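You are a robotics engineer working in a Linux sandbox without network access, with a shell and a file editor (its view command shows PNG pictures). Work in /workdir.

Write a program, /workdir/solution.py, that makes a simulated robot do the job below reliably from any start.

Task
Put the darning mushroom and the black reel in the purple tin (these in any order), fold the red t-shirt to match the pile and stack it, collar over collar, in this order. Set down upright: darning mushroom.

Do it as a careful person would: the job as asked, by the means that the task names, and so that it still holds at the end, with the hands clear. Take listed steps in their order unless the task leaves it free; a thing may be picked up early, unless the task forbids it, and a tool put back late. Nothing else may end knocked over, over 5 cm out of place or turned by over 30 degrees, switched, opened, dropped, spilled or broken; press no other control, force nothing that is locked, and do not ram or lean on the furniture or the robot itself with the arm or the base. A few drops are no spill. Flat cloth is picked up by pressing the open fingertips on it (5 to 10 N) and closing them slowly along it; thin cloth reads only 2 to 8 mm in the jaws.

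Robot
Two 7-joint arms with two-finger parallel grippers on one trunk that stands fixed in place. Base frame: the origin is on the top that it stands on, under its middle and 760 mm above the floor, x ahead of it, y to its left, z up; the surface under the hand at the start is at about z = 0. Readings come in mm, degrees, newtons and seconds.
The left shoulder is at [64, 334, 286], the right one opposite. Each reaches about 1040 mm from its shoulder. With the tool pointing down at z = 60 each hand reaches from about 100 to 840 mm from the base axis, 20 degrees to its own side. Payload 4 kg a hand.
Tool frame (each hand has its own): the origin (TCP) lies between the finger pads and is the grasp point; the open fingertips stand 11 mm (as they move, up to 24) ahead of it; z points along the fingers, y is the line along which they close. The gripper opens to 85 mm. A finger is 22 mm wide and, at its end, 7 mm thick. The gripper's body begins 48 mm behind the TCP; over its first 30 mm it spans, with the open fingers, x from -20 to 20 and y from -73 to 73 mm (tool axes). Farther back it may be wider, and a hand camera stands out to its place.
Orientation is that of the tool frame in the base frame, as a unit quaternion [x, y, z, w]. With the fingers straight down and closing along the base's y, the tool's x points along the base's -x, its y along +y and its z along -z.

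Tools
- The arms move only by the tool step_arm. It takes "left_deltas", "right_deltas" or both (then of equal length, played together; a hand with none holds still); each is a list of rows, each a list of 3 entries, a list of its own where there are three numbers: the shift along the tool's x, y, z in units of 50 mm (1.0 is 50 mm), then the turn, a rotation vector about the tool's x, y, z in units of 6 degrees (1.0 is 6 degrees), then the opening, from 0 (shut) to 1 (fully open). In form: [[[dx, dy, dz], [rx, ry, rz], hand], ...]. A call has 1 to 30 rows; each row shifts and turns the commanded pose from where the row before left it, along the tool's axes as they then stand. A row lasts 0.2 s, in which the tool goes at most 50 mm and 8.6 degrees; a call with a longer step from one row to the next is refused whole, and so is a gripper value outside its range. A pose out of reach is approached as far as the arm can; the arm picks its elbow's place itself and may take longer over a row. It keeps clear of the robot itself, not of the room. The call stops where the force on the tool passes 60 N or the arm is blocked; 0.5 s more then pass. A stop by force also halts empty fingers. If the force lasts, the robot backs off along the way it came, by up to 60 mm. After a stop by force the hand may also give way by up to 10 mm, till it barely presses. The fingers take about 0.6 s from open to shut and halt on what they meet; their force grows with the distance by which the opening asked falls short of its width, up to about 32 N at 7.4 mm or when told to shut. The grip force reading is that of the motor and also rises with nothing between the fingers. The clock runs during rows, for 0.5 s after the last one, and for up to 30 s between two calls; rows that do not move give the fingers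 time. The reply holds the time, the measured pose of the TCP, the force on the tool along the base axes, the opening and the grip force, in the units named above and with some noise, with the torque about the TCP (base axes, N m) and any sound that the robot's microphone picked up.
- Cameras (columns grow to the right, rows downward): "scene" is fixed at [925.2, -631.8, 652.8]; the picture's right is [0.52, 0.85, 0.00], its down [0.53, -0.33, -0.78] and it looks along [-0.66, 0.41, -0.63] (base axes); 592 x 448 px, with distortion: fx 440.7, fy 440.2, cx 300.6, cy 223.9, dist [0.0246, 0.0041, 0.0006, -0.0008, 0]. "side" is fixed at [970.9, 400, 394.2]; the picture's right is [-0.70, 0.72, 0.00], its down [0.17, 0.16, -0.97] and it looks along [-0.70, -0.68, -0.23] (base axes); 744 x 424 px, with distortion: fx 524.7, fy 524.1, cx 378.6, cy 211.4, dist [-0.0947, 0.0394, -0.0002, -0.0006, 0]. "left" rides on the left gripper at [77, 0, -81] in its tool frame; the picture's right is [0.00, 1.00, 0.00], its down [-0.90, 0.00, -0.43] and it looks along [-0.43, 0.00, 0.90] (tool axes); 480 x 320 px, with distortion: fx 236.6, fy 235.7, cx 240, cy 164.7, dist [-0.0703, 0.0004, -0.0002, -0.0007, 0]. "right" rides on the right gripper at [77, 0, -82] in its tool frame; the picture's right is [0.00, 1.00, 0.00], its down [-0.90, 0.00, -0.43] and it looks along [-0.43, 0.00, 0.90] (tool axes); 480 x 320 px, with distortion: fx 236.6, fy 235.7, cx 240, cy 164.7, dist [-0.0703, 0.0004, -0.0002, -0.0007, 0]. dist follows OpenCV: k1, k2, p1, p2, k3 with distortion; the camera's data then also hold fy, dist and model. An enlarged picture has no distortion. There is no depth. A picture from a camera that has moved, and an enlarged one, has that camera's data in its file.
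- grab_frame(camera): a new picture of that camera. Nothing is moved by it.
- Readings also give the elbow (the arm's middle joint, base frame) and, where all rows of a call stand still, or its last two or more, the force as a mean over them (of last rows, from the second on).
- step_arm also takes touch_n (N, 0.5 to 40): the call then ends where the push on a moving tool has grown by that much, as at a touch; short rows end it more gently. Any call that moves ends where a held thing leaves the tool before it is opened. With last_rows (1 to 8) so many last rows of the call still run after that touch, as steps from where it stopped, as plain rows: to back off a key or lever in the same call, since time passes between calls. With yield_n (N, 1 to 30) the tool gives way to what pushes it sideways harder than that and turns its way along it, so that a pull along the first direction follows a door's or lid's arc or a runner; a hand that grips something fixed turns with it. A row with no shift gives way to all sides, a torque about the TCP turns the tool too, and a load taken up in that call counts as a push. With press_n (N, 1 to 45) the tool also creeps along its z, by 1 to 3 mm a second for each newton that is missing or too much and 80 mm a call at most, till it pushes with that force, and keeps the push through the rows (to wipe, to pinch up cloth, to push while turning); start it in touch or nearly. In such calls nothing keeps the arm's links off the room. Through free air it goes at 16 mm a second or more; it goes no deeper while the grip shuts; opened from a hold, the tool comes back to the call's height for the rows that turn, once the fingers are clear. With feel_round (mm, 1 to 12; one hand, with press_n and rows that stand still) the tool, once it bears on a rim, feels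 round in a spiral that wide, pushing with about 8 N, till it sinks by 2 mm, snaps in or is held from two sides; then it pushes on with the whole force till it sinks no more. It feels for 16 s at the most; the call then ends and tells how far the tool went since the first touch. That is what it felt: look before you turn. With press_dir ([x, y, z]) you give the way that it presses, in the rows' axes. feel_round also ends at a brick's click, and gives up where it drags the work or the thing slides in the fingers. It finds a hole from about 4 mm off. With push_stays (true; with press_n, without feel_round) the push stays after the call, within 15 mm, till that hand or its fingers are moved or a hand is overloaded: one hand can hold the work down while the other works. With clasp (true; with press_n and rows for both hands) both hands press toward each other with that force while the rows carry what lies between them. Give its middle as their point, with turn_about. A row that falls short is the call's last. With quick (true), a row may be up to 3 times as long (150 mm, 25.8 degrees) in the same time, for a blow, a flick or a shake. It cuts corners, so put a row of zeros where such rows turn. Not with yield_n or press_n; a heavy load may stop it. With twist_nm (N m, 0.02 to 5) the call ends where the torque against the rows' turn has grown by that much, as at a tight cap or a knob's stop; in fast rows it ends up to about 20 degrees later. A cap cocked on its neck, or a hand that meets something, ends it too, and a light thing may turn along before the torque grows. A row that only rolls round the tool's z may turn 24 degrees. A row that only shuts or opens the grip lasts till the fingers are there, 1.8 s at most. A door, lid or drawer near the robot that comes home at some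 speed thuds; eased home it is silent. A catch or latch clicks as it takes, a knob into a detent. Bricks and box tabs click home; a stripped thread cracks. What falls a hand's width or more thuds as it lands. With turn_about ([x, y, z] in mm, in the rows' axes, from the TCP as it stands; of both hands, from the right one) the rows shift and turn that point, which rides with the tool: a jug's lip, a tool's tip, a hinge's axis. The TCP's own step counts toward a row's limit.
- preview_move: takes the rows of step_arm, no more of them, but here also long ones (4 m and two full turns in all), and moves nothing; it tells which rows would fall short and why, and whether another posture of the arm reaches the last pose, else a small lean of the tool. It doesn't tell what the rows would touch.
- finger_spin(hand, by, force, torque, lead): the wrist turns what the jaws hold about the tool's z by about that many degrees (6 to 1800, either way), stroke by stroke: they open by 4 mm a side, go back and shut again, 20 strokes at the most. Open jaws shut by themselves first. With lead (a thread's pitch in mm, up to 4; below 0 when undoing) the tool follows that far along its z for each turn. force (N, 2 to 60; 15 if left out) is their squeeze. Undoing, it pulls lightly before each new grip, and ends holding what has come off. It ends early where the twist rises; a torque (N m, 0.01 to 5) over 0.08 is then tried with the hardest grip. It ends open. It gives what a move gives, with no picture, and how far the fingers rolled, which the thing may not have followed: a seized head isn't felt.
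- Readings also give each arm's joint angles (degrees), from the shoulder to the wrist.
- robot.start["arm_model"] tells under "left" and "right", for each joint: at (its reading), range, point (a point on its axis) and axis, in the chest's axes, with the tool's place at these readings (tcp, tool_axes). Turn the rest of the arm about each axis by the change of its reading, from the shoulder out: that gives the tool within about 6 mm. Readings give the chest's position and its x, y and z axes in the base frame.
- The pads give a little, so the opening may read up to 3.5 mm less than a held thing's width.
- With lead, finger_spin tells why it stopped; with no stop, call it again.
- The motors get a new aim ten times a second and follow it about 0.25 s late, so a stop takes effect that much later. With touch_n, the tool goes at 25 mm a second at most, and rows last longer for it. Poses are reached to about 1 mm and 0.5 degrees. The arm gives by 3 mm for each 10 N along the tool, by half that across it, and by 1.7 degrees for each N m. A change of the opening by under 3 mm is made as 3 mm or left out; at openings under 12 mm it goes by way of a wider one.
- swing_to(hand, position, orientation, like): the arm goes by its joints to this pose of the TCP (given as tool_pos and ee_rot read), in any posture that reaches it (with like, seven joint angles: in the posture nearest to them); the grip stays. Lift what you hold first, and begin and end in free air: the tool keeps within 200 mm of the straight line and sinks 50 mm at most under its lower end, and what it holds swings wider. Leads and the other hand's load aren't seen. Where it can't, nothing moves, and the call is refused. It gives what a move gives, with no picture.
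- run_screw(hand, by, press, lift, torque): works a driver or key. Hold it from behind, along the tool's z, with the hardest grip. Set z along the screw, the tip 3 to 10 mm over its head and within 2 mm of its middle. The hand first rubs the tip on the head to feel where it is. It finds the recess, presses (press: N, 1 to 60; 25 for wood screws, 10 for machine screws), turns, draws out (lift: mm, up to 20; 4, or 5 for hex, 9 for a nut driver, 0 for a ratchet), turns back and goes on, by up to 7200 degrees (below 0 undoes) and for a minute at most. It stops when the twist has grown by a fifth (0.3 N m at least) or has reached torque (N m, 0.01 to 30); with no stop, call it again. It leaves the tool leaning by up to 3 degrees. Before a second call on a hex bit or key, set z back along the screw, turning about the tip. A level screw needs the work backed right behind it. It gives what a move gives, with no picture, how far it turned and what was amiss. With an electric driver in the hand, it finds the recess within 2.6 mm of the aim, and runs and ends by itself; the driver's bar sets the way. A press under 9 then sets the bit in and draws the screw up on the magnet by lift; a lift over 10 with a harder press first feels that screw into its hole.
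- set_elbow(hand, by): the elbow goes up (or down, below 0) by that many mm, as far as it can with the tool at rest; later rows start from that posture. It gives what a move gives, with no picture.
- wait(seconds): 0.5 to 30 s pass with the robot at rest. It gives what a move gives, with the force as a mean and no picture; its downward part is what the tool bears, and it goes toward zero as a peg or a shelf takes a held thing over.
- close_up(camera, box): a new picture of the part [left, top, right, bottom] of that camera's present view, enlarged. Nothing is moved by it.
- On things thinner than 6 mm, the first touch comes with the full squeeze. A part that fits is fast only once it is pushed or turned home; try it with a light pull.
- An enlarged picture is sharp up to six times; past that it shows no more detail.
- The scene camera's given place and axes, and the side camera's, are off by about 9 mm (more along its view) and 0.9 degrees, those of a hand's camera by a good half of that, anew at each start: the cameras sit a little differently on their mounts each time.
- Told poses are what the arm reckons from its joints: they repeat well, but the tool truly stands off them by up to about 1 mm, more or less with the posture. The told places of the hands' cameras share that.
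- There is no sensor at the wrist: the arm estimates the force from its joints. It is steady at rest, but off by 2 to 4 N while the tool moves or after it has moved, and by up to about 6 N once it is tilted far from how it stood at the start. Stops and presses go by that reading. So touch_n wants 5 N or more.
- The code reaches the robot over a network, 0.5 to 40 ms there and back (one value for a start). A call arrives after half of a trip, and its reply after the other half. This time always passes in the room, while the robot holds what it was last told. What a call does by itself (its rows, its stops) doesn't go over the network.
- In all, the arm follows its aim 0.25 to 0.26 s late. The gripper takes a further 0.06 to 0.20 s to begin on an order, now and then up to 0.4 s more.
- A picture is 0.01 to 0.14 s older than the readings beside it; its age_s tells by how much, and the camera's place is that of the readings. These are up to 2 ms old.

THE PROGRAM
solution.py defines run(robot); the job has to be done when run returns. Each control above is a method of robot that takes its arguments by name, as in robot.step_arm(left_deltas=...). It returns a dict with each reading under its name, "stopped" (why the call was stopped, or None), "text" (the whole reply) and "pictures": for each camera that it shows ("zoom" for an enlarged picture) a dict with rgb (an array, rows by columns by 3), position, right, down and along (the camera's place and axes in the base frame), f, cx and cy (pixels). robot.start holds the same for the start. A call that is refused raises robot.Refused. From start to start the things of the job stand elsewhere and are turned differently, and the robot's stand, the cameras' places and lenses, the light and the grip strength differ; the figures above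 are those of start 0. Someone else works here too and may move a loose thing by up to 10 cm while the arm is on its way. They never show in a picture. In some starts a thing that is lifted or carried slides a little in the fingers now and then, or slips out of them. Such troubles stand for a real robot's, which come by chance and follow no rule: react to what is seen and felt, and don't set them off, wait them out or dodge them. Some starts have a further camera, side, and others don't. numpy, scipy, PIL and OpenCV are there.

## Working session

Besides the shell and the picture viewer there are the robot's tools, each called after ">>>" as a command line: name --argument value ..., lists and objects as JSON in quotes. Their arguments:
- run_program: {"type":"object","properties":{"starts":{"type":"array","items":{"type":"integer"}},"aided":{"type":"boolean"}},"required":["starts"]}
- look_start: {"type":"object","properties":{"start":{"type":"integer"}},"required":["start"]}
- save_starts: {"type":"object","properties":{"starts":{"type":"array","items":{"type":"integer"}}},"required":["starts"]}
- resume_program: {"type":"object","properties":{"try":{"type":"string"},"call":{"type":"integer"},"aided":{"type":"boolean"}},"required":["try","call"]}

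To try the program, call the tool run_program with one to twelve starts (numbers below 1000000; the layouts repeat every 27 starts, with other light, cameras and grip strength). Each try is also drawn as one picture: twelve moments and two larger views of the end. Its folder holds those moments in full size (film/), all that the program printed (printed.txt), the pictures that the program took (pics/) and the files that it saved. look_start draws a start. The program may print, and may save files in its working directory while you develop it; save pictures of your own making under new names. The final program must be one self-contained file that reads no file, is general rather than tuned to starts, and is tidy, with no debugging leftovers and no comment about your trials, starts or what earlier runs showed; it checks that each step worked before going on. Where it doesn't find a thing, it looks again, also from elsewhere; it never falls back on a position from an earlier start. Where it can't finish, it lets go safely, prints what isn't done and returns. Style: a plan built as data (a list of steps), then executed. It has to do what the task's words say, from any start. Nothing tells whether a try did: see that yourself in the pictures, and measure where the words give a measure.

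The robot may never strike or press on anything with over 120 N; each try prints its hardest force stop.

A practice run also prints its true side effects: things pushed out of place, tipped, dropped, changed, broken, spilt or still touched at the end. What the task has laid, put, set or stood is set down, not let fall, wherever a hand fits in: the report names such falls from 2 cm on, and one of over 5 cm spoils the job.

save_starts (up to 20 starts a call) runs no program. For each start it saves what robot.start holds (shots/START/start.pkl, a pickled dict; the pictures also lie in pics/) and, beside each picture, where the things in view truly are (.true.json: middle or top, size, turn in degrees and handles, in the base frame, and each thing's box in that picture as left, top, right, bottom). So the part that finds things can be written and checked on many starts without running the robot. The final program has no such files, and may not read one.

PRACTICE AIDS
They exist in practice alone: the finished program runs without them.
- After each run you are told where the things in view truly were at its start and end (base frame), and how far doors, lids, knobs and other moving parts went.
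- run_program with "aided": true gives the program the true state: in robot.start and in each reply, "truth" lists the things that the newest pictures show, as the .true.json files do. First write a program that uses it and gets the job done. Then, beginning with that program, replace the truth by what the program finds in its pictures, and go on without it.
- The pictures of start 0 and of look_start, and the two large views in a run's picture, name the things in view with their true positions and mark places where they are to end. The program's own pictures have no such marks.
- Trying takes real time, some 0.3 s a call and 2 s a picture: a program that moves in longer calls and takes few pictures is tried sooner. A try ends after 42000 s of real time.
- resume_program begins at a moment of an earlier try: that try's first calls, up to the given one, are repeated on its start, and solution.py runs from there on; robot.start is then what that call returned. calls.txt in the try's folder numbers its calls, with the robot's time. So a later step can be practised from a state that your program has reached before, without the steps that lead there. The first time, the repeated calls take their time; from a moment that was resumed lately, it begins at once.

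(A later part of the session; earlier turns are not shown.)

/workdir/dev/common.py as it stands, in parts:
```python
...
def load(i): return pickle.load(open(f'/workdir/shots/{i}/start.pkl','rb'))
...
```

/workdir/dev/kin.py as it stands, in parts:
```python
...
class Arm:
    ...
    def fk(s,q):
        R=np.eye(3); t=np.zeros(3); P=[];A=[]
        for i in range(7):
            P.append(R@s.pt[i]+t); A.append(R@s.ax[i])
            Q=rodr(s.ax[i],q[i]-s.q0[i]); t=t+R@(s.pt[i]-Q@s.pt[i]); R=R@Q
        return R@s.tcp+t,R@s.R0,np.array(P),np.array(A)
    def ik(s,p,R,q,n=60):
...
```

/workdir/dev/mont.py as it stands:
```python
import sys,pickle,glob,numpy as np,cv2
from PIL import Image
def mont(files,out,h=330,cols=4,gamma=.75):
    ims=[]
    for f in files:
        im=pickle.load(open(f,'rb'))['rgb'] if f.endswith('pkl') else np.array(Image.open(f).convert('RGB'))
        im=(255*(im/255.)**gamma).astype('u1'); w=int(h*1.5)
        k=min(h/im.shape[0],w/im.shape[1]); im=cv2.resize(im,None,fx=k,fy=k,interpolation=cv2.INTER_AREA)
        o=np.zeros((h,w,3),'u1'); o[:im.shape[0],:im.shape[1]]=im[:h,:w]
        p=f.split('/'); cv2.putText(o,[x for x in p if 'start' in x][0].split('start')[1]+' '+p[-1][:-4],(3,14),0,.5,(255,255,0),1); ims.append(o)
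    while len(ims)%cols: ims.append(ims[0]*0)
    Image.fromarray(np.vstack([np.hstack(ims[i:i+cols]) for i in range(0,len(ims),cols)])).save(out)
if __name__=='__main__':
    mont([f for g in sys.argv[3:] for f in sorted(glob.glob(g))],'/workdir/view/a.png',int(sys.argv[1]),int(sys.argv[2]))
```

View /workdir/view/a.png

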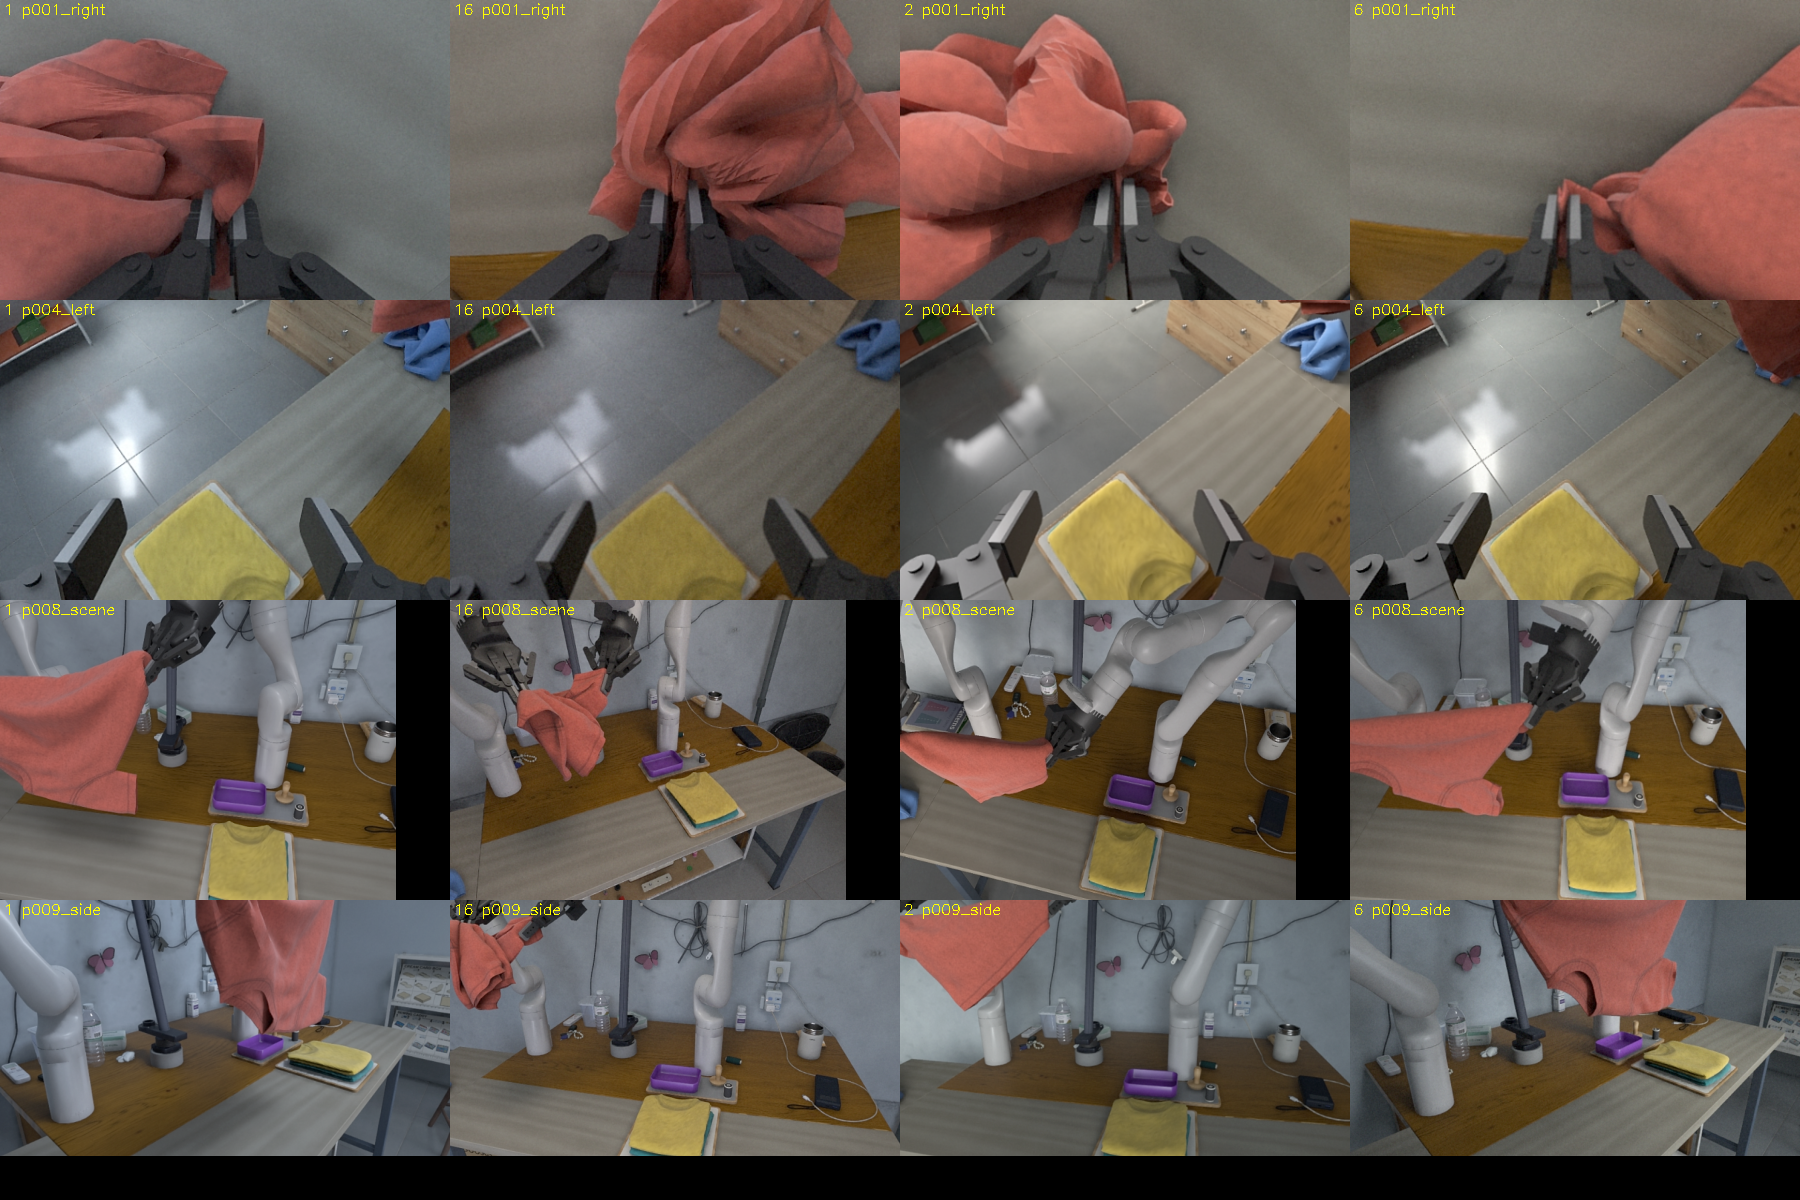

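```bash
cd /workdir; for s in 1 2 6 16; do awk '{printf "%s%s ",$2,substr($4,1,1)}' runs/005_start$s/calls.txt; echo; done; for s in 2 16; do grep -vE "^pic|joints allow|^truth" runs/005_start$s/printed.txt | sed -E 's/\| l \[[^|]*//' | cut -c1-120; done; python3 dev/mont.py 400 3 'runs/005_*1/p007*' 'runs/005_*t6/p007*'  'runs/005_*1/p010*' 'runs/005_*t6/p010*' 'runs/005_*t6/p011*' 'runs/005_*t1/p011*'
```

```text
6.9s 8.2s 8.2g 13.7s 13.7g 18.1s 18.1g 18.1g 18.1g 21.9s 21.9g 21.9g 23.4s 23.5g 25.2s 28.4s 28.4g 28.4g 28.4g 28.5g 
6.9s 8.2s 8.3g 11.6s 11.6g 15.7s 15.7g 15.8g 15.8g 17.7s 17.7g 17.7g 19.2s 19.2g 21.7s 24.5s 24.5g 24.5g 24.5g 24.6g 
6.3s 7.7s 7.7g 9.2s 9.2g 13.5s 13.5g 13.5g 13.5g 16.1s 16.1g 16.1g 22.2s 22.3g 27.8s 30.5s 30.5g 30.5g 30.5g 30.5g 
6.9s 8.2s 8.2g 10.8s 10.8g 15.3s 15.4g 15.4g 15.5g 17.8s 17.8g 17.9g 19.4s 19.4g 20.9s 23.3s 23.3g 23.4g 23.4g 23.4g 
wall 23:35:53
 [45.5s] t 6.9 stop None | r [375.1, -206.3, 120.5] F[-0.8, -1.0, 1.0] gap 50.1 ff 0.0
 [82.7s] t 8.2 stop None | r [374.4, -203.3, 28.3] F[-3.2, 4.3, 17.6] gap 52.1 ff 5.0
fingers [295.0s] t 11.6 stop None | r [378.6, -207.0, 29.5] F[0.1, -4.0, 18.1] gap 3.1 ff 38.5
 [126.2s] t 15.7 stop None | r [419.8, -73.3, 711.7] F[-1.5, 1.4, -3.8] gap 3.6 ff 39.1
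[51.2, -18.8, 7.6, 83.2, 12.6, 46.5, -9.7] [71.6, -36.8, 56.3, 134.1, 16.2, 22.3, 19.2]
 [32.9s] t 17.7 stop None | r [419.9, -73.3, 711.4] F[-1.8, 1.5, -3.6] gap 3.6 ff 38.8
 [30.1s] t 19.2 stop None | r [419.8, -73.4, 711.4] F[-1.6, 1.4, -3.5] gap 3.6 ff 38.8
fingers [48.1s] t 21.7 stop None | r [419.8, -73.3, 711.4] F[-1.5, 1.4, -3.5] gap 3.6 ff 38.6
dist 392.09679927283264
 [63.6s] t 24.5 stop None | r [430.7, -286.3, 500.5] F[-1.3, 1.9, -2.6] gap 3.6 ff 38.8
wall 23:48:18
wall 23:35:53
 [60.2s] t 6.9 stop None | r [335.5, -85.0, 121.0] F[0.1, 0.6, 2.6] gap 50.6 ff 0.0
 [94.6s] t 8.2 stop None | r [335.3, -86.1, 30.2] F[-0.2, -3.7, 23.8] gap 53.8 ff 9.4
fingers [317.3s] t 10.8 stop None | r [337.0, -82.7, 35.1] F[-1.8, 0.2, 32.7] gap 8.3 ff 42.0
 [128.0s] t 15.3 stop None | r [421.4, -80.1, 706.4] F[0.4, 1.2, -1.1] gap 8.0 ff 38.8
[93.5, -24.8, 24.0, 85.2, 47.3, 56.5, -34.2] [69.2, -34.7, 56.6, 133.8, 7.6, 22.1, 28.1]
 [55.5s] t 17.8 stop None | r [421.4, -79.9, 706.3] F[0.5, 1.4, -0.9] gap 8.0 ff 38.8
 [35.4s] t 19.4 stop None | r [421.4, -80.1, 706.4] F[0.6, 1.0, -0.7] gap 8.0 ff 38.8
fingers [40.1s] t 20.9 stop None | r [421.4, -80.1, 706.4] F[0.5, 1.0, -0.7] gap 8.0 ff 38.9
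dist 178.51154024320113
 [74.9s] t 23.3 stop None | r [430.8, -179.1, 500.3] F[1.4, 3.9, 1.0] gap 8.0 ff 39.6
wall 23:49:52
```

View /workdir/view/a.png

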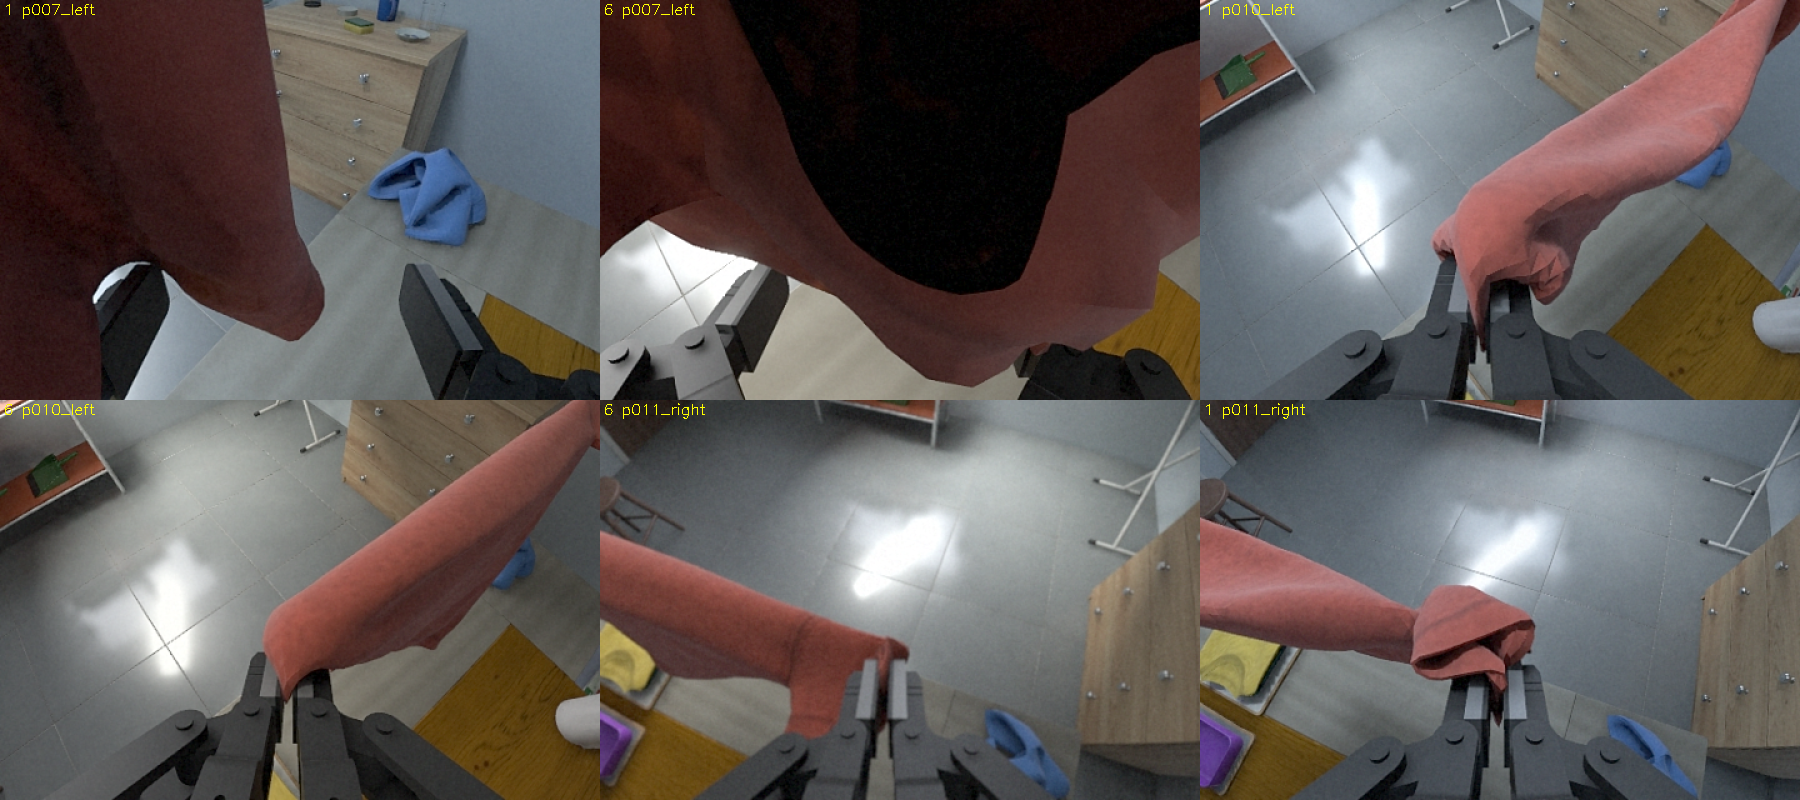

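```bash
cd /workdir; cat > dev/lib1.py <<'E'
import time, pickle
import numpy as np, cv2
from scipy.spatial.transform import Rotation as Rot
HANDS=("left","right")
SH={'left':np.array([60,330,286.]),'right':np.array([60,-330,286.])}
def wrap(a,m=360): return (a+m/2)%m-m/2
def unit(v): v=np.asarray(v,float); return v/max(np.linalg.norm(v),1e-9)
def ang(v): return np.degrees(np.arctan2(v[1],v[0]))
def dirv(a): return np.array([np.cos(np.radians(a)),np.sin(np.radians(a))])
def perp(v): return np.array([-v[1],v[0]])
def rot_of(q): return Rot.from_rotvec([q[5],-q[4],0],degrees=True)*Rot.from_euler('ZX',[q[3],180],degrees=True)
def zaxis(t):
    t=np.radians(np.asarray(t,float)); a=np.linalg.norm(t,axis=-1,keepdims=True)
    return np.concatenate([t*np.sinc(a/np.pi),-np.cos(a)],-1)
def strain(h,p,t):
    z=zaxis(t); w=np.asarray(p,float)-310*z-SH[h]; d=np.linalg.norm(w,axis=-1); r=np.hypot(w[...,0],w[...,1])
    dd=np.clip(d,120,734); el=np.arctan2(w[...,2],r)+np.arccos(np.clip((421**2+dd**2-314**2)/(2*421*dd),-1,1))
    e=421*np.stack([w[...,0]/r*np.cos(el),w[...,1]/r*np.cos(el),np.sin(el)],-1)
    f=w-e; q6=np.degrees(np.arccos(np.clip((f*z).sum(-1)/np.linalg.norm(f,axis=-1),-1,1)))
    P=lambda v:np.maximum(v,0)**2
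    return P((d-690)/30)+P((300-d)/35)+P((q6-100)/12)+P((230-r)/70)
TG=np.array([(a,b) for a in range(-84,85,4) for b in range(-84,85,4) if np.hypot(a,b)<=85],float)
def best_tilt(h,p,want=(0,0),axis=None):
    G=TG if axis is None else np.arange(-50,51,2.)[:,None]*axis
    c=strain(h,p,G)+(np.linalg.norm(G-want,axis=1)/60)**2; return G[c.argmin()]
def bearing(h,p,t=(0,0)): return ang(np.asarray(p,float)-310*zaxis(t)-SH[h])
def tip(gap): return 24-57*(1-np.sqrt(1-((gap/2-5)/57)**2))
class Bot:
    def __init__(s,robot):
        s.r=robot; s.last=robot.start; s.n=0; s.q={}
        for h in HANDS:
            g=s.last[h+'_finger_gap']; s.q[h]=s.read(h,bearing(h,s.last[h+'_tool_pos'])-s.last[h+'_joint angles'][6]*(1 if h=='left' else -1),g if g>12 else 0)
    def read(s,h,yaw,gap):
        R=Rot.from_quat(s.last[h+'_ee_rot']); z=R.apply([0,0,1]); t=unit(z[:2])*np.degrees(np.arccos(np.clip(-z[2],-1,1)))
        x=(Rot.from_rotvec([t[1],-t[0],0],degrees=True).inv()*R).apply([1,0,0])
        return np.r_[s.last[h+'_tool_pos'],yaw+wrap(ang(x)-yaw),t,gap]
    def log(s,tag,dt):
        r=s.last
        print(f"{tag} [{dt:.0f}s] t={r['time']}",r['stopped'] or '',*[f"| {h[0]} {np.round(r[h+'_tool_pos']).astype(int)} e{np.linalg.norm(s.q[h][:3]-r[h+'_tool_pos']):.0f} F{np.round(r[h+'_ft_force']).astype(int)} g{r[h+'_finger_gap']}/{r[h+'_finger_force']:.0f} j{np.round(r[h+'_joint angles']).astype(int)}".replace('  ',' ').replace('  ',' ') for h in HANDS],flush=True)
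        for l in r['text'].split('\n'):
            if not l.startswith(('left_','right_','time','chest')) and 'joints allow' not in l: print('   !',l)
    def go(s,tag,step=45,turn=8,hold=0,rows=1,left=None,right=None,**kw):
        way={h:np.atleast_2d(np.array(w,float)) for h,w in(('left',left),('right',right)) if w is not None}
        cur={h:s.read(h,s.q[h][3],s.q[h][6]) for h in way}; tr={h:[] for h in way}
        for k in range(max(map(len,way.values()))):
            nxt={h:w[min(k,len(w)-1)] for h,w in way.items()}
            n=rows
            while True:
                seg={h:cur[h]+(nxt[h]-cur[h])*np.arange(n+1)[:,None]/n for h in way}
                if all(np.linalg.norm(g[1,:3]-g[0,:3])<=step and max(np.degrees((rot_of(a).inv()*rot_of(b)).magnitude()) for a,b in zip(g,g[1:]))<=turn for g in seg.values()): break
                n+=1
            for h in way: tr[h]+=list(seg[h][1:])
            cur=nxt
        for h in way: tr[h]+=[tr[h][-1]]*hold
        N=len(tr[h]); per=int(np.ceil(N/np.ceil(N/30)))
        for a in range(0,N,per):
            args={}
            for h in way:
                p=s.read(h,s.q[h][3],s.q[h][6]); out=[]
                for q in tr[h][a:a+per]:
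                    R=rot_of(p).inv(); d=R.apply(q[:3]-p[:3]); w=(R*rot_of(q)).as_rotvec(degrees=True)
                    d*=min(1,49.8/max(np.linalg.norm(d),1e-9)); w*=min(1,8.55/max(np.linalg.norm(w),1e-9))
                    out.append([list(d/50),list(w/6),float(np.clip(q[6]/85,0,1))]); p=q
                args[h+'_deltas']=out; s.q[h]=p.copy()
            t=time.time(); s.last=s.r.step_arm(**args,**kw); s.log(tag,time.time()-t)
            if s.last['stopped']: return False
        return True
    def pic(s,tag,*cams):
        out=None
        for c in cams:
            if c not in s.r.start['pictures'] and c=='side': continue
            r=s.r.grab_frame(camera=c); p=dict(r['pictures'][c]); p['truth']=r.get('truth'); p['q']={h:s.q[h].copy() for h in HANDS}; p['time']=r['time']
            pickle.dump(p,open(f'p{s.n:03d}_{tag}_{c}.pkl','wb')); s.n+=1
            for t in r.get('truth') or []:
                if t['name']=='red t-shirt': out=t
        if out: print('  truth',tag,np.array(out['own_corners']+[out['neck']]).astype(int).tolist(),out['lies_open'],out['top_z'],flush=True)
        return out
    def zoom(s,tag,c,box):
        p=dict(s.r.close_up(camera=c,box=[int(v) for v in box])['pictures']['zoom'])
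        pickle.dump(p,open(f'p{s.n:03d}_{tag}_z{c}.pkl','wb')); s.n+=1
        return p
def pose(h,p,yaw=None,t=None,gap=0,want=(0,0)):
    t=best_tilt(h,p,np.array(want,float)) if t is None else np.array(t,float)
    return np.r_[p,bearing(h,p,t) if yaw is None else yaw,t,gap]
def moved(q,d=(0,0,0),gap=None):
    q=q.copy(); q[:3]+=d
    if gap is not None: q[6]=gap
    return q
E
cat > dev/e3.py <<'E'
VAR={(420,465):dict(w=185,rt=0,press=0,tilt=0,gap=40,ins=28),(370,505):dict(w=185,rt=35,press=0,tilt=0,gap=40,ins=28),(422,622):dict(w=170,rt=35,press=1,tilt=30,gap=40,ins=28),
 (413,471):dict(w=185,rt=35,press=1,tilt=0,gap=30,ins=20),(398,484):dict(w=170,rt=0,press=1,tilt=30,gap=50,ins=35),(420,464):dict(w=170,rt=35,press=0,tilt=0,gap=30,ins=20),
 (426,620):dict(w=185,rt=35,press=1,tilt=30,gap=40,ins=28),(411,518):dict(w=170,rt=50,press=0,tilt=0,gap=50,ins=35),(479,495):dict(w=185,rt=50,press=1,tilt=0,gap=40,ins=28),(400,614):dict(w=170,rt=20,press=0,tilt=40,gap=40,ins=28)}
def pinch_pose(h,edge,inw,gap,ins,want=(0,0),lean=0):
    c=edge[:2]+inw*(ins-gap/2); p=np.r_[c,24.]
    t=best_tilt(h,p,np.array(want,float),perp(inw)); a=np.radians(np.linalg.norm(t))
    p[2]=tip(gap)*np.cos(a)+10*np.sin(a)+.5; p[:2]-=unit(t)*(tip(gap)*np.sin(a)-10*np.cos(a)*min(1,a/.2))
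    br=bearing(h,p,t)+lean
    return np.r_[p,br+wrap(ang(inw)+90-br,180),t,gap]
def pinch(b,Q,inw,tag):
    b.go(tag+' over',**{h:[moved(q,(0,0,130)),moved(q,(0,0,45)),moved(q,(0,0,12)),q] for h,q in Q.items()})
    b.pic(tag+'0',*Q)
    b.go(tag+' shut',rows=5,**{h:moved(q,np.r_[inw[h]*(q[6]/2-2),1.5],0) for h,q in Q.items()})
    b.pic(tag+'1',*Q)
def release(b,tag,back,hands=HANDS,gap=32):
    b.go(tag+' open',**{h:[moved(b.q[h],(0,0,1),gap),moved(b.q[h],(0,0,2),gap),moved(b.q[h],(0,0,3),gap),moved(b.q[h],np.r_[back*4,8],gap),moved(b.q[h],np.r_[back*25,35],gap),moved(b.q[h],np.r_[back*30,120],gap)] for h in hands})
def look(b,tag):
    b.go(tag+' look',left=pose('left',[300,130,400],-70,22*dirv(-70),85),right=pose('right',[300,-330,400],60,22*dirv(60),85))
    t=b.pic(tag,'scene','left','right')
    b.zoom(tag,'left',(0,0,480,320)); b.zoom(tag,'right',(120,40,360,200))
    return np.array(t['own_corners']+[t['neck']])
def carry(b,P,rel,want=None):
    a=ang(P['left'][:2]-P['right'][:2])
    return {h:pose(h,P[h],a+rel[h],want=(want or {}).get(h,(0,0))) for h in HANDS}
def run(robot):
    print('wall',time.strftime('%H:%M:%S'))
    b=Bot(robot); V=VAR[tuple(int(v) for v in robot.start['left_tool_pos'][:2])]; print(V)
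    t=[t for t in robot.start['truth'] if t['name']=='red t-shirt'][0]
    c=np.array(t['centre']); q=np.array(t['own_corners'][2]); u=unit((c-q)[:2])
    Q={'left':pinch_pose('left',q,u,40,28)}
    b.go('ready',left=[pose('left',[420,250,330],gap=40),moved(Q['left'],(0,0,200))],right=[pose('right',[450,-300,330],gap=85),pose('right',[480,-480,300],gap=85)])
    pinch(b,Q,{'left':u},'heap')
    hold,free='left','right'; k=2
    for it in range(2):
        H=np.array([440,40 if hold=='left' else -120,680.])
        q=b.q[hold]; hq=pose(hold,H,want=50*unit((H-SH[hold])[:2]))
        G=np.r_[H[:2],210]; d=unit((G-SH[free])[:2]); d=dirv(ang(d)+(45 if free=='right' else -45)); T=90*d
        def at(p): return np.r_[p,ang(d),T,85]
        fq=b.q[free]
        if it==0: b.go('lift',**{hold:[pose(hold,np.r_[q[:2],330],q[3]),hq],free:[fq,at(np.r_[G[:2]-d*220,260])]})
        else:
            mid=(b.q[hold][:3]+b.q[free][:3])/2; s=1 if hold=='left' else -1
            b.go('swap',**{hold:pose(hold,[440,-60+s*170,480],want=(30,-s*40)),free:pose(free,[440,-60-s*170,480],want=(30,s*40))})
            b.pic('swap','scene','side')
            b.go('drop',**{free:[moved(b.q[free],(0,0,1),60),moved(b.q[free],(0,0,2),85),moved(b.q[free],(0,-s*50,2),85),at(np.r_[G[:2]-d*220,260])],hold:[b.q[hold]]*3+[hq]})
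        b.pic('hang',free,hold,'scene','side')
        b.go('view',**{free:at(np.r_[G[:2]-d*200,130])})
        t=b.pic('hang',free,'scene','side')
        k=(k+2)%4
        C=np.array(t['own_corners']); g=C[k]+[0,0,18]
        b.go('near',**{free:at(np.r_[g[:2]-d*110,g[2]])})
        t=b.pic('near',free,'scene','side'); C=np.array(t['own_corners']); g=C[k]+[0,0,18]
        q=at(np.r_[g[:2]+d*3,g[2]])
        b.go('take',step=35,**{free:[q,moved(q,(0,0,.5),85),moved(q,(0,0,1),0),moved(q,(0,0,1.5),0),moved(q,(0,0,2),0),moved(q,(0,0,2.5),0)]})
        b.pic('take',free,hold)
        hold,free=free,hold
    dist=np.linalg.norm(b.q['left'][:3]-b.q['right'][:3]); print('dist',dist)
    e=dirv(102); n=-perp(e)
    def pair(m,z,d): return {'left':np.r_[m+e*d/2,z],'right':np.r_[m-e*d/2,z]}
    M=np.array([245,-110.]); rel={'left':-170,'right':-10}
    W={'left':-25*e,'right':25*e}
    path=[carry(b,pair(M+n*a,z,dist-s),rel,W) for a,z,s in((300,440,30),(330,340,5),(200,200,5),(70,90,5),(0,40,5))]
    b.go('spread',**path[0]); b.pic('spread','scene','side')
    b.go('lay',step=35,**{h:[p[h] for p in path[1:]] for h in HANDS})
    release(b,'lay',-n*.3)
    C=look(b,'diag')
    # hem corner 0 and the sleeve on its side
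    A,S=C[0,:2],C[3,:2]; e=unit(S-A); n=perp(e)*np.sign(perp(e)@(C[4,:2]-A))
    nS=unit(n+.3*-e); tg={'left':(S-e*25,n),'right':(A+e*14+n*3,n)}
    if e[1]<-.75: tg={'left':tg['right'],'right':tg['left']}; sl='right'
    else: sl='left'
    a0=ang(tg['left'][0]-tg['right'][0]); a0=90+wrap(a0-90)
    Q={h:pinch_pose(h,*tg[h],50,35,want=15*dirv(a0)*(1 if h=='right' else -1),lean=(a0-90)/2) for h in HANDS}
    pinch(b,Q,{h:tg[h][1] for h in HANDS},'side')
    rel={h:b.q[h][3]-a0 for h in HANDS}; dist=np.linalg.norm(b.q['left'][:2]-b.q['right'][:2]); print('dist',dist,'rel',rel)
    e=dirv(97); n=-perp(e); M=np.array([185,-125.]); W={'left':-15*e,'right':15*e}
    def sided(a,z,dx,dz):
        P=pair(M+n*a,z,dist*.96); s=1 if sl=='left' else -1
        P['left']+=s*np.r_[-n*dx,dz]/2; P['right']-=s*np.r_[-n*dx,dz]/2
        return {h:pose(h,P[h],ang(e)+rel[h],want=W[h]) for h in HANDS}
    up={h:pose(h,np.r_[b.q[h][:2],250],b.q[h][3]) for h in HANDS}
    path=[up,sided(300,480,0,70),sided(440,470,0,70)]
    b.go('raise',**{h:[p[h] for p in path] for h in HANDS}); b.pic('raised','scene','side','left','right')
    path=[sided(400,350,10,60),sided(230,190,45,45),sided(80,80,65,20),sided(0,36,72,0)]
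    b.go('lay',step=35,**{h:[p[h] for p in path] for h in HANDS}); b.pic('laid','scene','side','left','right')
    release(b,'lay',-n*.2)
    C=look(b,'flat')
    hem=(C[0,:2]+C[1,:2])/2; u=unit(C[4,:2]-hem); O=hem
    print('hem',np.linalg.norm(C[0]-C[1]),'span',np.linalg.norm(C[2]-C[3]),'len',np.linalg.norm(C[4,:2]-hem))
    for i,j in sorted([(0,3),(1,2)],key=lambda p:C[p[0],0]):
        o=perp(u)*np.sign(perp(u)@(C[i,:2]-O)); gap,ins=V['gap'],V['ins']
        pts=[C[i,:2]+u*16,C[j,:2]-u*35-o*12]; pts.sort(key=lambda p:-p[1]); pts=dict(zip(HANDS,pts)); e=u*np.sign(u[1])
        W={'left':-V['tilt']*e,'right':0*e}
        Q={h:pinch_pose(h,pts[h],-o,gap,ins,want=W[h]) for h in HANDS}
        pinch(b,Q,{h:-o for h in HANDS},'fold')
        way={}
        for h in HANDS:
            q=b.q[h]; r=(pts[h]-O)@o-ins-V['w']/2; z0=q[2]; way[h]=[]
            base=q[:2]-o*r; tipoff=24*zaxis(q[4:6])
            for a in(30,60,90,120,150,180):
                f=a/180; t=best_tilt(h,np.r_[base,60],q[4:6]+o*V['rt']*f)
                p=np.r_[base+o*(r*np.cos(np.radians(a))+8*f),z0+.85*r*np.sin(np.radians(a))+14*f]+tipoff-24*zaxis(t)
                way[h].append(np.r_[p,q[3],t,0])
        b.go('fold',step=30,**way); b.pic('over','scene','side','left','right')
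        release(b,'fold',-o,gap=25)
        b.pic('let','scene','side')
        if V['press']:
            way={}
            for h in HANDS:
                p=O+u*((pts[h]-O)@u)+o*(V['w']/2-12); q=pinch_pose(h,p,-o,0,0); q[3]=b.q[h][3]
                way[h]=[moved(q,(0,0,70)),moved(q,(0,0,25)),moved(q,(0,0,4)),moved(q,(0,0,3)),moved(q,(0,0,30)),moved(q,(0,0,120))]
            b.go('press',**way)
        C2=look(b,'folded')
    print('wall',time.strftime('%H:%M:%S'))
E
cat > dev/mock0.py <<'E'
import sys,numpy as np,os
from common import load
from kin import Arm
from scipy.spatial.transform import Rotation as Rot
class M:
    def __init__(s,i):
        s.start=load(i); s.st=dict(s.start); s.arm={h:Arm(s.start,h) for h in('left','right')}; s.q={h:s.arm[h].q0.copy() for h in s.arm}; s.t=0
        import json
        s.start['truth']=json.load(open(f'/workdir/shots/{i}/pics/000_scene.true.json'))['things']; s.k=0
    def step_arm(s,**kw):
        txt=''
        for h in s.arm:
            rows=kw.get(h+'_deltas')
            if not rows: continue
            p=np.array(s.st[h+'_tool_pos']); R=Rot.from_quat(s.st[h+'_ee_rot']); assert len(rows)<=30
            for k,(d,w,g) in enumerate(rows):
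                p=p+R.apply(np.array(d)*50); R=R*Rot.from_rotvec(np.array(w)*6,degrees=True)
                s.q[h],e,a=s.arm[h].ik(p,R.as_matrix(),s.q[h],10)
                if e>3 or a>2: txt+=f'{h} {k} short {e:.0f} {a:.0f}; '
            x,X,_,_=s.arm[h].fk(s.q[h]); s.st[h+'_tool_pos']=list(x); s.st[h+'_ee_rot']=Rot.from_matrix(X).as_quat(); s.st[h+'_joint angles']=np.degrees(s.q[h]); s.st[h+'_finger_gap']=round(g*85); n=len(rows)
        s.t+=.2*n+.5; s.st['time']=round(s.t,1); s.st['text']=txt or 'time'; return dict(s.st)
    def grab_frame(s,camera):
        C=[[430,-40,210]]*4+[[0,0,0]]
        if s.k>=2: C=[[290,-330,0],[430,-100,0],[195,115,0],[540,-170,0],[420,60,0]]
        if s.k>=4: C=[[215,-270,0],[520,-235,0],[570,60,0],[100,0,0],[320,120,0]]
        s.kk=s.k
        return dict(s.st,pictures={camera:{}},truth=[dict(name='red t-shirt',own_corners=C[:4],neck=C[4],lies_open=0,top_z=0)])
    def close_up(s,**kw): return dict(pictures={'zoom':{}})
os.makedirs('/tmp/mock',exist_ok=True); os.chdir('/tmp/mock')
G={}; exec(open('/workdir/solution.py').read(),G)
m=M(int(sys.argv[1])); L=G['look']
def look(b,tag): m.k+=2; return L(b,tag)
G['look']=look; G['run'](m)
E
cat dev/lib1.py dev/e3.py > solution.py; cd dev; python3 mock0.py 1 | grep -v truth | sed -E 's/F\[[^]]*\]//g' | cut -c1-200
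```

```text
wall 00:11:47
{'w': 185, 'rt': 0, 'press': 0, 'tilt': 0, 'gap': 40, 'ins': 28}
ready [0s] t=4.1  | l [420 310 327] e0  g53/0 j[ 1 7 -3 95 0 78 -45] | r [ 429 -212 339] e0  g85/0 j[23 11 7 89 -1 81 38]
ready [0s] t=8.2  | l [ 378 -212 222] e0  g40/0 j[ 60 49 1 47 -1 84 -86] | r [ 480 -480 300] e0  g85/0 j[-16 19 5 84 -2 77 2]
heap over [0s] t=9.9  | l [ 378 -212 22] e0  g40/0 j[ 60 59 1 63 -1 58 -85] | r [ 480 -480 300] e0  g85/0 j[-16 19 5 84 -2 77 2]
heap shut [0s] t=11.4  | l [ 370 -196 24] e0  g0/0 j[ 60 57 1 68 -1 55 -85] | r [ 480 -480 300] e0  g85/0 j[-16 19 5 84 -2 77 2]
lift [0s] t=16.9  | l [440 40 680] e0  g0/0 j[40 -4 4 62 -2 71 0] | r [ 437 -180 260] e0  g85/0 j[-42 53 -27 114 -60 78 156]
view [0s] t=18.0  | l [440 40 680] e0  g0/0 j[40 -4 4 62 -2 71 0] | r [ 437 -160 130] e0  g85/0 j[-41 74 -28 110 -56 67 167]
near [0s] t=19.1  | l [440 40 680] e0  g0/0 j[40 -4 4 62 -2 71 0] | r [ 429 -150 228] e0  g85/0 j[-44 61 -35 117 -59 66 159]
take [0s] t=21.4  | l [440 40 680] e0  g0/0 j[40 -4 4 62 -2 71 0] | r [430 -37 231] e0  g0/0 j[-24 58 -30 121 -81 65 172]
swap [0s] t=24.7  | l [440 110 480] e0  g0/0 j[ 20 -9 11 103 -39 56 11] | r [ 440 -230 480] e0  g0/0 j[-22 -7 -1 101 -49 77 8]
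drop [0s] t=28.4  | l [458 99 260] e0  g85/0 j[-20 51 -13 109 -71 86 158] | r [ 440 -120 680] e0  g0/0 j[ 12 0 -16 49 -1 90 0]
view [0s] t=29.5  | l [457 79 130] e0  g85/0 j[-21 71 -18 105 -69 76 169] | r [ 440 -120 680] e0  g0/0 j[ 12 0 -16 49 -1 90 0]
near [0s] t=30.6  | l [439 70 228] e0  g85/0 j[-24 58 -24 113 -70 74 163] | r [ 440 -120 680] e0  g0/0 j[ 12 0 -16 49 -1 90 0]
take [0s] t=32.9  | l [430 -43 231] e0  g0/0 j[ -4 55 -18 115 -89 75 169] | r [ 440 -120 680] e0  g0/0 j[ 12 0 -16 49 -1 90 0]
dist 456.1644334629305
spread [0s] t=35.2  | l [494 161 440] e0  g0/0 j[ 7 14 1 71 -24 89 62] | r [ 583 -256 440] e0  g0/0 j[ -8 28 -5 50 -22 99 92]
lay [0s] t=39.3  | l [198 111 40] e0  g0/0 j[ 42 32 1 134 -32 27 57] | r [ 292 -331 40] e0  g0/0 j[-35 36 -13 134 -23 30 136]
lay open [0s] t=41.2  | l [189 109 160] e0  g32/0 j[ 47 12 5 128 -19 51 39] | r [ 283 -333 160] e0  g32/0 j[-39 16 -16 128 -18 55 128]
diag look [0s] t=42.9  | l [300 130 400] e0  g85/0 j[ 36 -13 8 105 -13 72 45] | r [ 300 -330 400] e0  g85/0 j[-36 -15 -4 106 -23 90 92]
side over [0s] t=46.2  | l [ 509 -178 22] e0  g50/0 j[ 43 69 -4 41 -6 72 105] | r [ 290 -314 23] e0  g50/0 j[ 7 34 -4 136 18 22 5]
side shut [0s] t=47.7  | l [ 497 -158 24] e0  g0/0 j[ 42 65 -4 50 -7 67 106] | r [ 278 -295 24] e0  g0/0 j[ 11 34 -4 137 16 21 2]
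dist 258.3231151509462 rel {'left': np.float64(-179.33332575606153), 'right': np.float64(0.6666742439384876)}
raise [0s] t=52.0  | l [607 52 505] e0  g0/0 j[ 19 28 1 40 -18 89 61] | r [ 637 -194 435] e0  g0/0 j[ 2 34 -4 40 -17 96 90]
lay [0s] t=56.7  | l [134 -6 36] e0  g0/0 j[ 78 31 4 133 -27 9 34] | r [ 236 -244 36] e0  g0/0 j[ -6 38 -8 134 -21 33 116]
lay open [0s] t=58.6  | l [128 -7 156] e0  g32/0 j[ 91 13 16 126 -10 35 15] | r [ 230 -244 156] e0  g32/0 j[ -6 17 -8 130 -16 59 108]
flat look [0s] t=60.7  | l [300 130 400] e0  g85/0 j[ 56 -15 22 105 -8 71 38] | r [ 300 -330 400] e0  g85/0 j[-19 -15 7 106 -20 87 86]
hem 307.001628660175 span 473.8143096192853 len 375.51631123028466
fold over [0s] t=63.8  | l [124 -32 22] e0  g40/0 j[ 77 37 -3 121 5 22 -2] | r [ 220 -247 24] e0  g40/0 j[ 53 47 -14 133 43 45 -11]
fold shut [0s] t=65.3  | l [142 -30 24] e0  g0/0 j[ 75 37 -3 121 5 22 1] | r [ 238 -245 25] e0  g0/0 j[ 54 46 -8 132 40 44 -4]
fold [0s] t=68.2  | l [334 -5 38] e0  g0/0 j[ 50 39 -1 109 2 32 31] | r [ 296 -238 40] e0  g0/0 j[ 50 42 -1 126 37 46 12]
fold open [0s] t=70.1  | l [364 -2 158] e0  g25/0 j[46 28 -1 99 1 53 35] | r [ 326 -235 160] e0  g25/0 j[ 46 26 -3 118 30 66 29]
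folded look [0s] t=72.4  | l [300 130 400] e0  g85/0 j[ 32 -13 5 105 -14 73 46] | r [ 300 -330 400] e0  g85/0 j[ 14 -19 28 106 -13 84 74]
fold over [0s] t=75.5  | l [555 23 22] e0  g40/0 j[32 54 1 76 -1 50 52] | r [ 510 -220 22] e0  g40/0 j[ 14 43 1 103 -1 34 84]
fold shut [0s] t=77.0  | l [537 20 24] e0  g0/0 j[33 52 1 79 -1 48 50] | r [ 492 -222 24] e0  g0/0 j[ 14 42 0 106 0 32 83]
fold [0s] t=79.9  | l [331 -6 38] e0  g0/0 j[ 51 39 0 109 0 32 32] | r [ 435 -230 38] e0  g0/0 j[ 14 36 -1 117 2 27 81]
fold open [0s] t=81.8  | l [301 -10 158] e0  g25/0 j[ 55 25 0 105 0 50 28] | r [ 405 -234 158] e0  g25/0 j[ 13 18 -3 116 1 46 81]
folded look [0s] t=83.7  | l [300 130 400] e0  g85/0 j[ 36 -13 8 105 -13 72 45] | r [ 300 -330 400] e0  g85/0 j[-10 -16 13 106 -18 86 83]
wall 00:11:49
```

```bash
cd /workdir; python3 - <<'E'
s=open('dev/lib1.py').read()
s=s.replace("+P((230-r)/70)","+P((230-r)/70)+P((32-q6)/15)")
open('dev/lib1.py','w').write(s)
s=open('dev/e3.py').read()
a=s.index("    hold,free='left','right'; k=2"); z=s.index("    e=dirv(102)")
s=s[:a]+'''    yaw=b.q['left'][3]
    P=lambda p,y:pose('left',p,y)
    y2=-75
    b.go('lift',left=[P(np.r_[b.q['left'][:2],330],yaw),P([400,-230,560],(yaw+y2)/2)],right=pose('right',[400,-620,300],gap=85))
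    b.pic('hang','scene','side','left')
    b.go('drag',step=40,left=[P([410,-330,500],y2),P([400,-230,370],y2),P([370,-20,130],y2),P([350,110,40],y2)])
    release(b,'drag',np.array([0,.3]),('left',))
    C=look(b,'line'); k=KK; u=unit((C[k]-C[k-2])[:2]); a0=ang(u)
    tg={'left':(C[k,:2],-u),'right':(C[k-2,:2],u)}
    Q={h:pinch_pose(h,*tg[h],40,28) for h in HANDS}
    pinch(b,Q,{h:tg[h][1] for h in HANDS},'ends')
    rel={h:b.q[h][3]-a0 for h in HANDS}
    dist=np.linalg.norm(b.q['left'][:3]-b.q['right'][:3]); print('dist',dist)
    b.go('up',**{h:pose(h,b.q[h][:3]+[0,0,120],b.q[h][3]) for h in HANDS})
    for i in range(4):
        b.go('stretch',hold=2,**{h:moved(b.q[h],np.r_[-tg[h][1]*8,0]) for h in HANDS})
        f=(np.array(b.last['right_ft_force'])-b.last['left_ft_force'])[:2]@u/2; print('tension',f)
        if i==0: f0=f
        if f-f0>2.5 or f>5: break
    dist=np.linalg.norm(b.q['left'][:3]-b.q['right'][:3])-8; print('dist',dist)
'''+s[z:]
s=s.replace("M=np.array([245,-110.]); rel={'left':-170,'right':-10}","M=np.array([245,-110.])")
s=s.replace("q=np.array(t['own_corners'][2])","KK=V.get('k',2); q=np.array(t['own_corners'][KK])")
s=s.replace("A,S=C[0,:2],C[3,:2]","A,S=C[k-2,:2],C[5-k,:2]")
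s=s.replace("(422,622):dict(","(422,622):dict(k=3,").replace("(479,495):dict(","(479,495):dict(k=3,").replace("(420,464):dict(","(420,464):dict(k=3,")
open('dev/e3.py','w').write(s)
s=open('dev/mock0.py').read()
s=s.replace("if s.k>=2: C=","if s.k>=2: C=[[400,-340,0],[430,-100,0],[350,125,0],[440,-270,0],[420,60,0]]\n        if s.k>=4: C=").replace("if s.k>=4: C=[[215","if s.k>=6: C=[[215")
open('dev/mock0.py','w').write(s)
E
cat dev/lib1.py dev/e3.py > solution.py; cd dev; python3 mock0.py 1 | grep -v truth | sed -E 's/F\[[^]]*\]//g' | cut -c1-200 | head -32; for i in 2 5 6 7 10 16 21 22 23; do python3 mock0.py $i | grep -E '!|Error|wall' | tr '\n' ' ' | cut -c1-300; echo; done
```

```text
wall 00:12:48
{'w': 185, 'rt': 0, 'press': 0, 'tilt': 0, 'gap': 40, 'ins': 28}
ready [0s] t=4.1  | l [420 310 327] e0  g53/0 j[ 1 7 -3 95 0 78 -45] | r [ 429 -212 339] e0  g85/0 j[23 11 7 89 -1 81 38]
ready [0s] t=8.2  | l [ 378 -212 222] e0  g40/0 j[ 60 49 1 47 -1 84 -86] | r [ 480 -480 300] e0  g85/0 j[-16 19 5 84 -2 77 2]
heap over [0s] t=9.9  | l [ 378 -212 22] e0  g40/0 j[ 60 59 1 63 -1 58 -85] | r [ 480 -480 300] e0  g85/0 j[-16 19 5 84 -2 77 2]
heap shut [0s] t=11.4  | l [ 370 -196 24] e0  g0/0 j[ 60 57 1 68 -1 55 -85] | r [ 480 -480 300] e0  g85/0 j[-16 19 5 84 -2 77 2]
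lift [0s] t=14.9  | l [ 400 -230 560] e0  g0/0 j[ 53 25 -5 41 -4 76 -33] | r [ 400 -620 300] e0  g85/0 j[-40 20 1 84 0 77 1]
drag [0s] t=20.4  | l [350 110 40] e0  g0/0 j[ 38 36 0 116 1 33 37] | r [ 400 -620 300] e0  g85/0 j[-40 20 1 84 0 77 1]
drag open [0s] t=22.3  | l [350 119 160] e0  g32/0 j[ 36 22 0 110 1 54 38] | r [ 400 -620 300] e0  g85/0 j[-40 20 1 84 0 77 1]
line look [0s] t=25.4  | l [300 130 400] e0  g85/0 j[ 28 -13 3 105 -15 73 47] | r [ 300 -330 400] e0  g85/0 j[-31 -15 -1 106 -22 89 90]
ends over [0s] t=28.9  | l [347 117 24] e0  g40/0 j[ 32 38 0 117 -10 31 -30] | r [ 395 -332 24] e0  g40/0 j[ -1 38 -2 120 3 31 3]
ends shut [0s] t=30.4  | l [349 99 25] e0  g0/0 j[ 34 39 0 115 -10 33 -32] | r [ 393 -315 25] e0  g0/0 j[ 2 37 -1 120 2 31 1]
dist 415.6804464589043
up [0s] t=31.5  | l [349 99 145] e0  g0/0 j[ 42 21 5 115 -2 45 -42] | r [ 393 -315 145] e0  g0/0 j[ 1 17 -2 121 1 42 3]
stretch [0s] t=32.6  | l [348 107 145] e0  g0/0 j[ 40 20 3 116 -2 44 -42] | r [ 394 -323 145] e0  g0/0 j[ 0 17 -1 121 1 42 4]
tension 0.0
stretch [0s] t=33.7  | l [347 115 145] e0  g0/0 j[ 38 20 2 117 -1 44 -42] | r [ 395 -330 145] e0  g0/0 j[ -1 17 -1 121 0 42 6]
tension 0.0
stretch [0s] t=34.8  | l [346 123 145] e0  g0/0 j[ 37 19 1 118 -1 43 -41] | r [ 396 -338 145] e0  g0/0 j[ -2 17 -1 121 0 42 8]
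tension 0.0
stretch [0s] t=35.9  | l [346 131 145] e0  g0/0 j[ 35 19 1 118 0 43 -40] | r [ 397 -346 145] e0  g0/0 j[ -3 17 0 120 0 42 9]
tension 0.0
dist 471.68044645890427
spread [0s] t=38.0  | l [493 168 440] e0  g0/0 j[ 7 14 3 71 -24 89 -17] | r [ 584 -264 440] e0  g0/0 j[ -9 28 -4 50 -23 99 13]
lay [0s] t=42.1  | l [196 118 40] e0  g0/0 j[ 26 36 -4 134 -40 31 -4] | r [ 294 -338 40] e0  g0/0 j[-28 36 -3 133 -30 33 66]
lay open [0s] t=44.0  | l [188 116 160] e0  g32/0 j[ 32 15 2 129 -28 55 -22] | r [ 285 -340 160] e0  g32/0 j[-26 15 2 128 -21 57 54]
diag look [0s] t=46.9  | l [300 130 400] e0  g85/0 j[ 30 -13 4 105 -15 73 47] | r [ 300 -330 400] e0  g85/0 j[-25 -15 3 106 -21 88 88]
side over [0s] t=50.2  | l [ 509 -178 22] e0  g50/0 j[ 43 69 -5 41 -6 72 105] | r [ 292 -313 23] e0  g50/0 j[ 10 37 -3 131 16 31 5]
side shut [0s] t=51.7  | l [ 497 -158 24] e0  g0/0 j[ 42 65 -4 50 -6 67 106] | r [ 280 -294 24] e0  g0/0 j[ 14 36 -3 132 14 30 3]
dist 255.99223878633012 rel {'left': np.float64(-179.33332575606153), 'right': np.float64(0.6666742439384734)}
raise [0s] t=56.0  | l [607 51 505] e0  g0/0 j[ 19 28 1 40 -18 89 61] | r [ 637 -193 435] e0  g0/0 j[ 2 34 -3 40 -17 96 90]
lay [0s] t=60.7  | l [134 -7 36] e0  g0/0 j[ 71 36 -1 119 -11 32 20] | r [ 236 -243 36] e0  g0/0 j[ -6 38 -8 134 -21 33 116]
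wall 00:12:50    ! right 4 short 6 1;  wall 00:12:52 

wall 00:12:52    ! left 19 short 0 5; left 20 short 0 8; left 21 short 0 11; left 22 short 0 14; left 23 short 0 19;     ! left 0 short 0 4; left 1 short 0 6; left 2 short 0 7; left 3 short 0 8; left 4 short 0 6; left 5 short 0 4; left 6 short 0 3;     ! left 6 short 0 3;     ! right 4 short 28 3; r

wall 00:12:55    ! right 4 short 18 2; right 5 short 5 0;  wall 00:12:57 

wall 00:12:57 wall 00:12:59 

wall 00:12:59    ! left 19 short 0 5; left 20 short 0 8; left 21 short 0 11; left 22 short 0 14; left 23 short 0 19;     ! left 0 short 0 4; left 1 short 0 6; left 2 short 0 7; left 3 short 0 8; left 4 short 0 6; left 5 short 0 4; left 6 short 0 3;     ! left 6 short 0 3;     ! right 15 short 3 0; r

wall 00:13:02    ! right 4 short 6 1;     ! left 4 short 0 3;  wall 00:13:04 

wall 00:13:04    ! right 4 short 18 2; right 5 short 6 1;  wall 00:13:06 

wall 00:13:06    ! left 19 short 0 5; left 20 short 0 8; left 21 short 0 11; left 22 short 0 14; left 23 short 0 19;     ! left 0 short 0 4; left 1 short 0 6; left 2 short 0 7; left 3 short 0 8; left 4 short 0 6; left 5 short 0 4; left 6 short 0 3;     ! left 6 short 0 3;     ! right 4 short 6 1;  w

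wall 00:13:08    ! left 8 short 11 1; left 9 short 55 6; left 10 short 64 7; left 11 short 69 8;     ! left 0 short 34 4; left 1 short 68 8; left 2 short 68 8; left 3 short 68 8; left 4 short 72 9; left 5 short 95 11; left 6 short 89 10; left 7 short 65 6;  wall 00:13:10 
```

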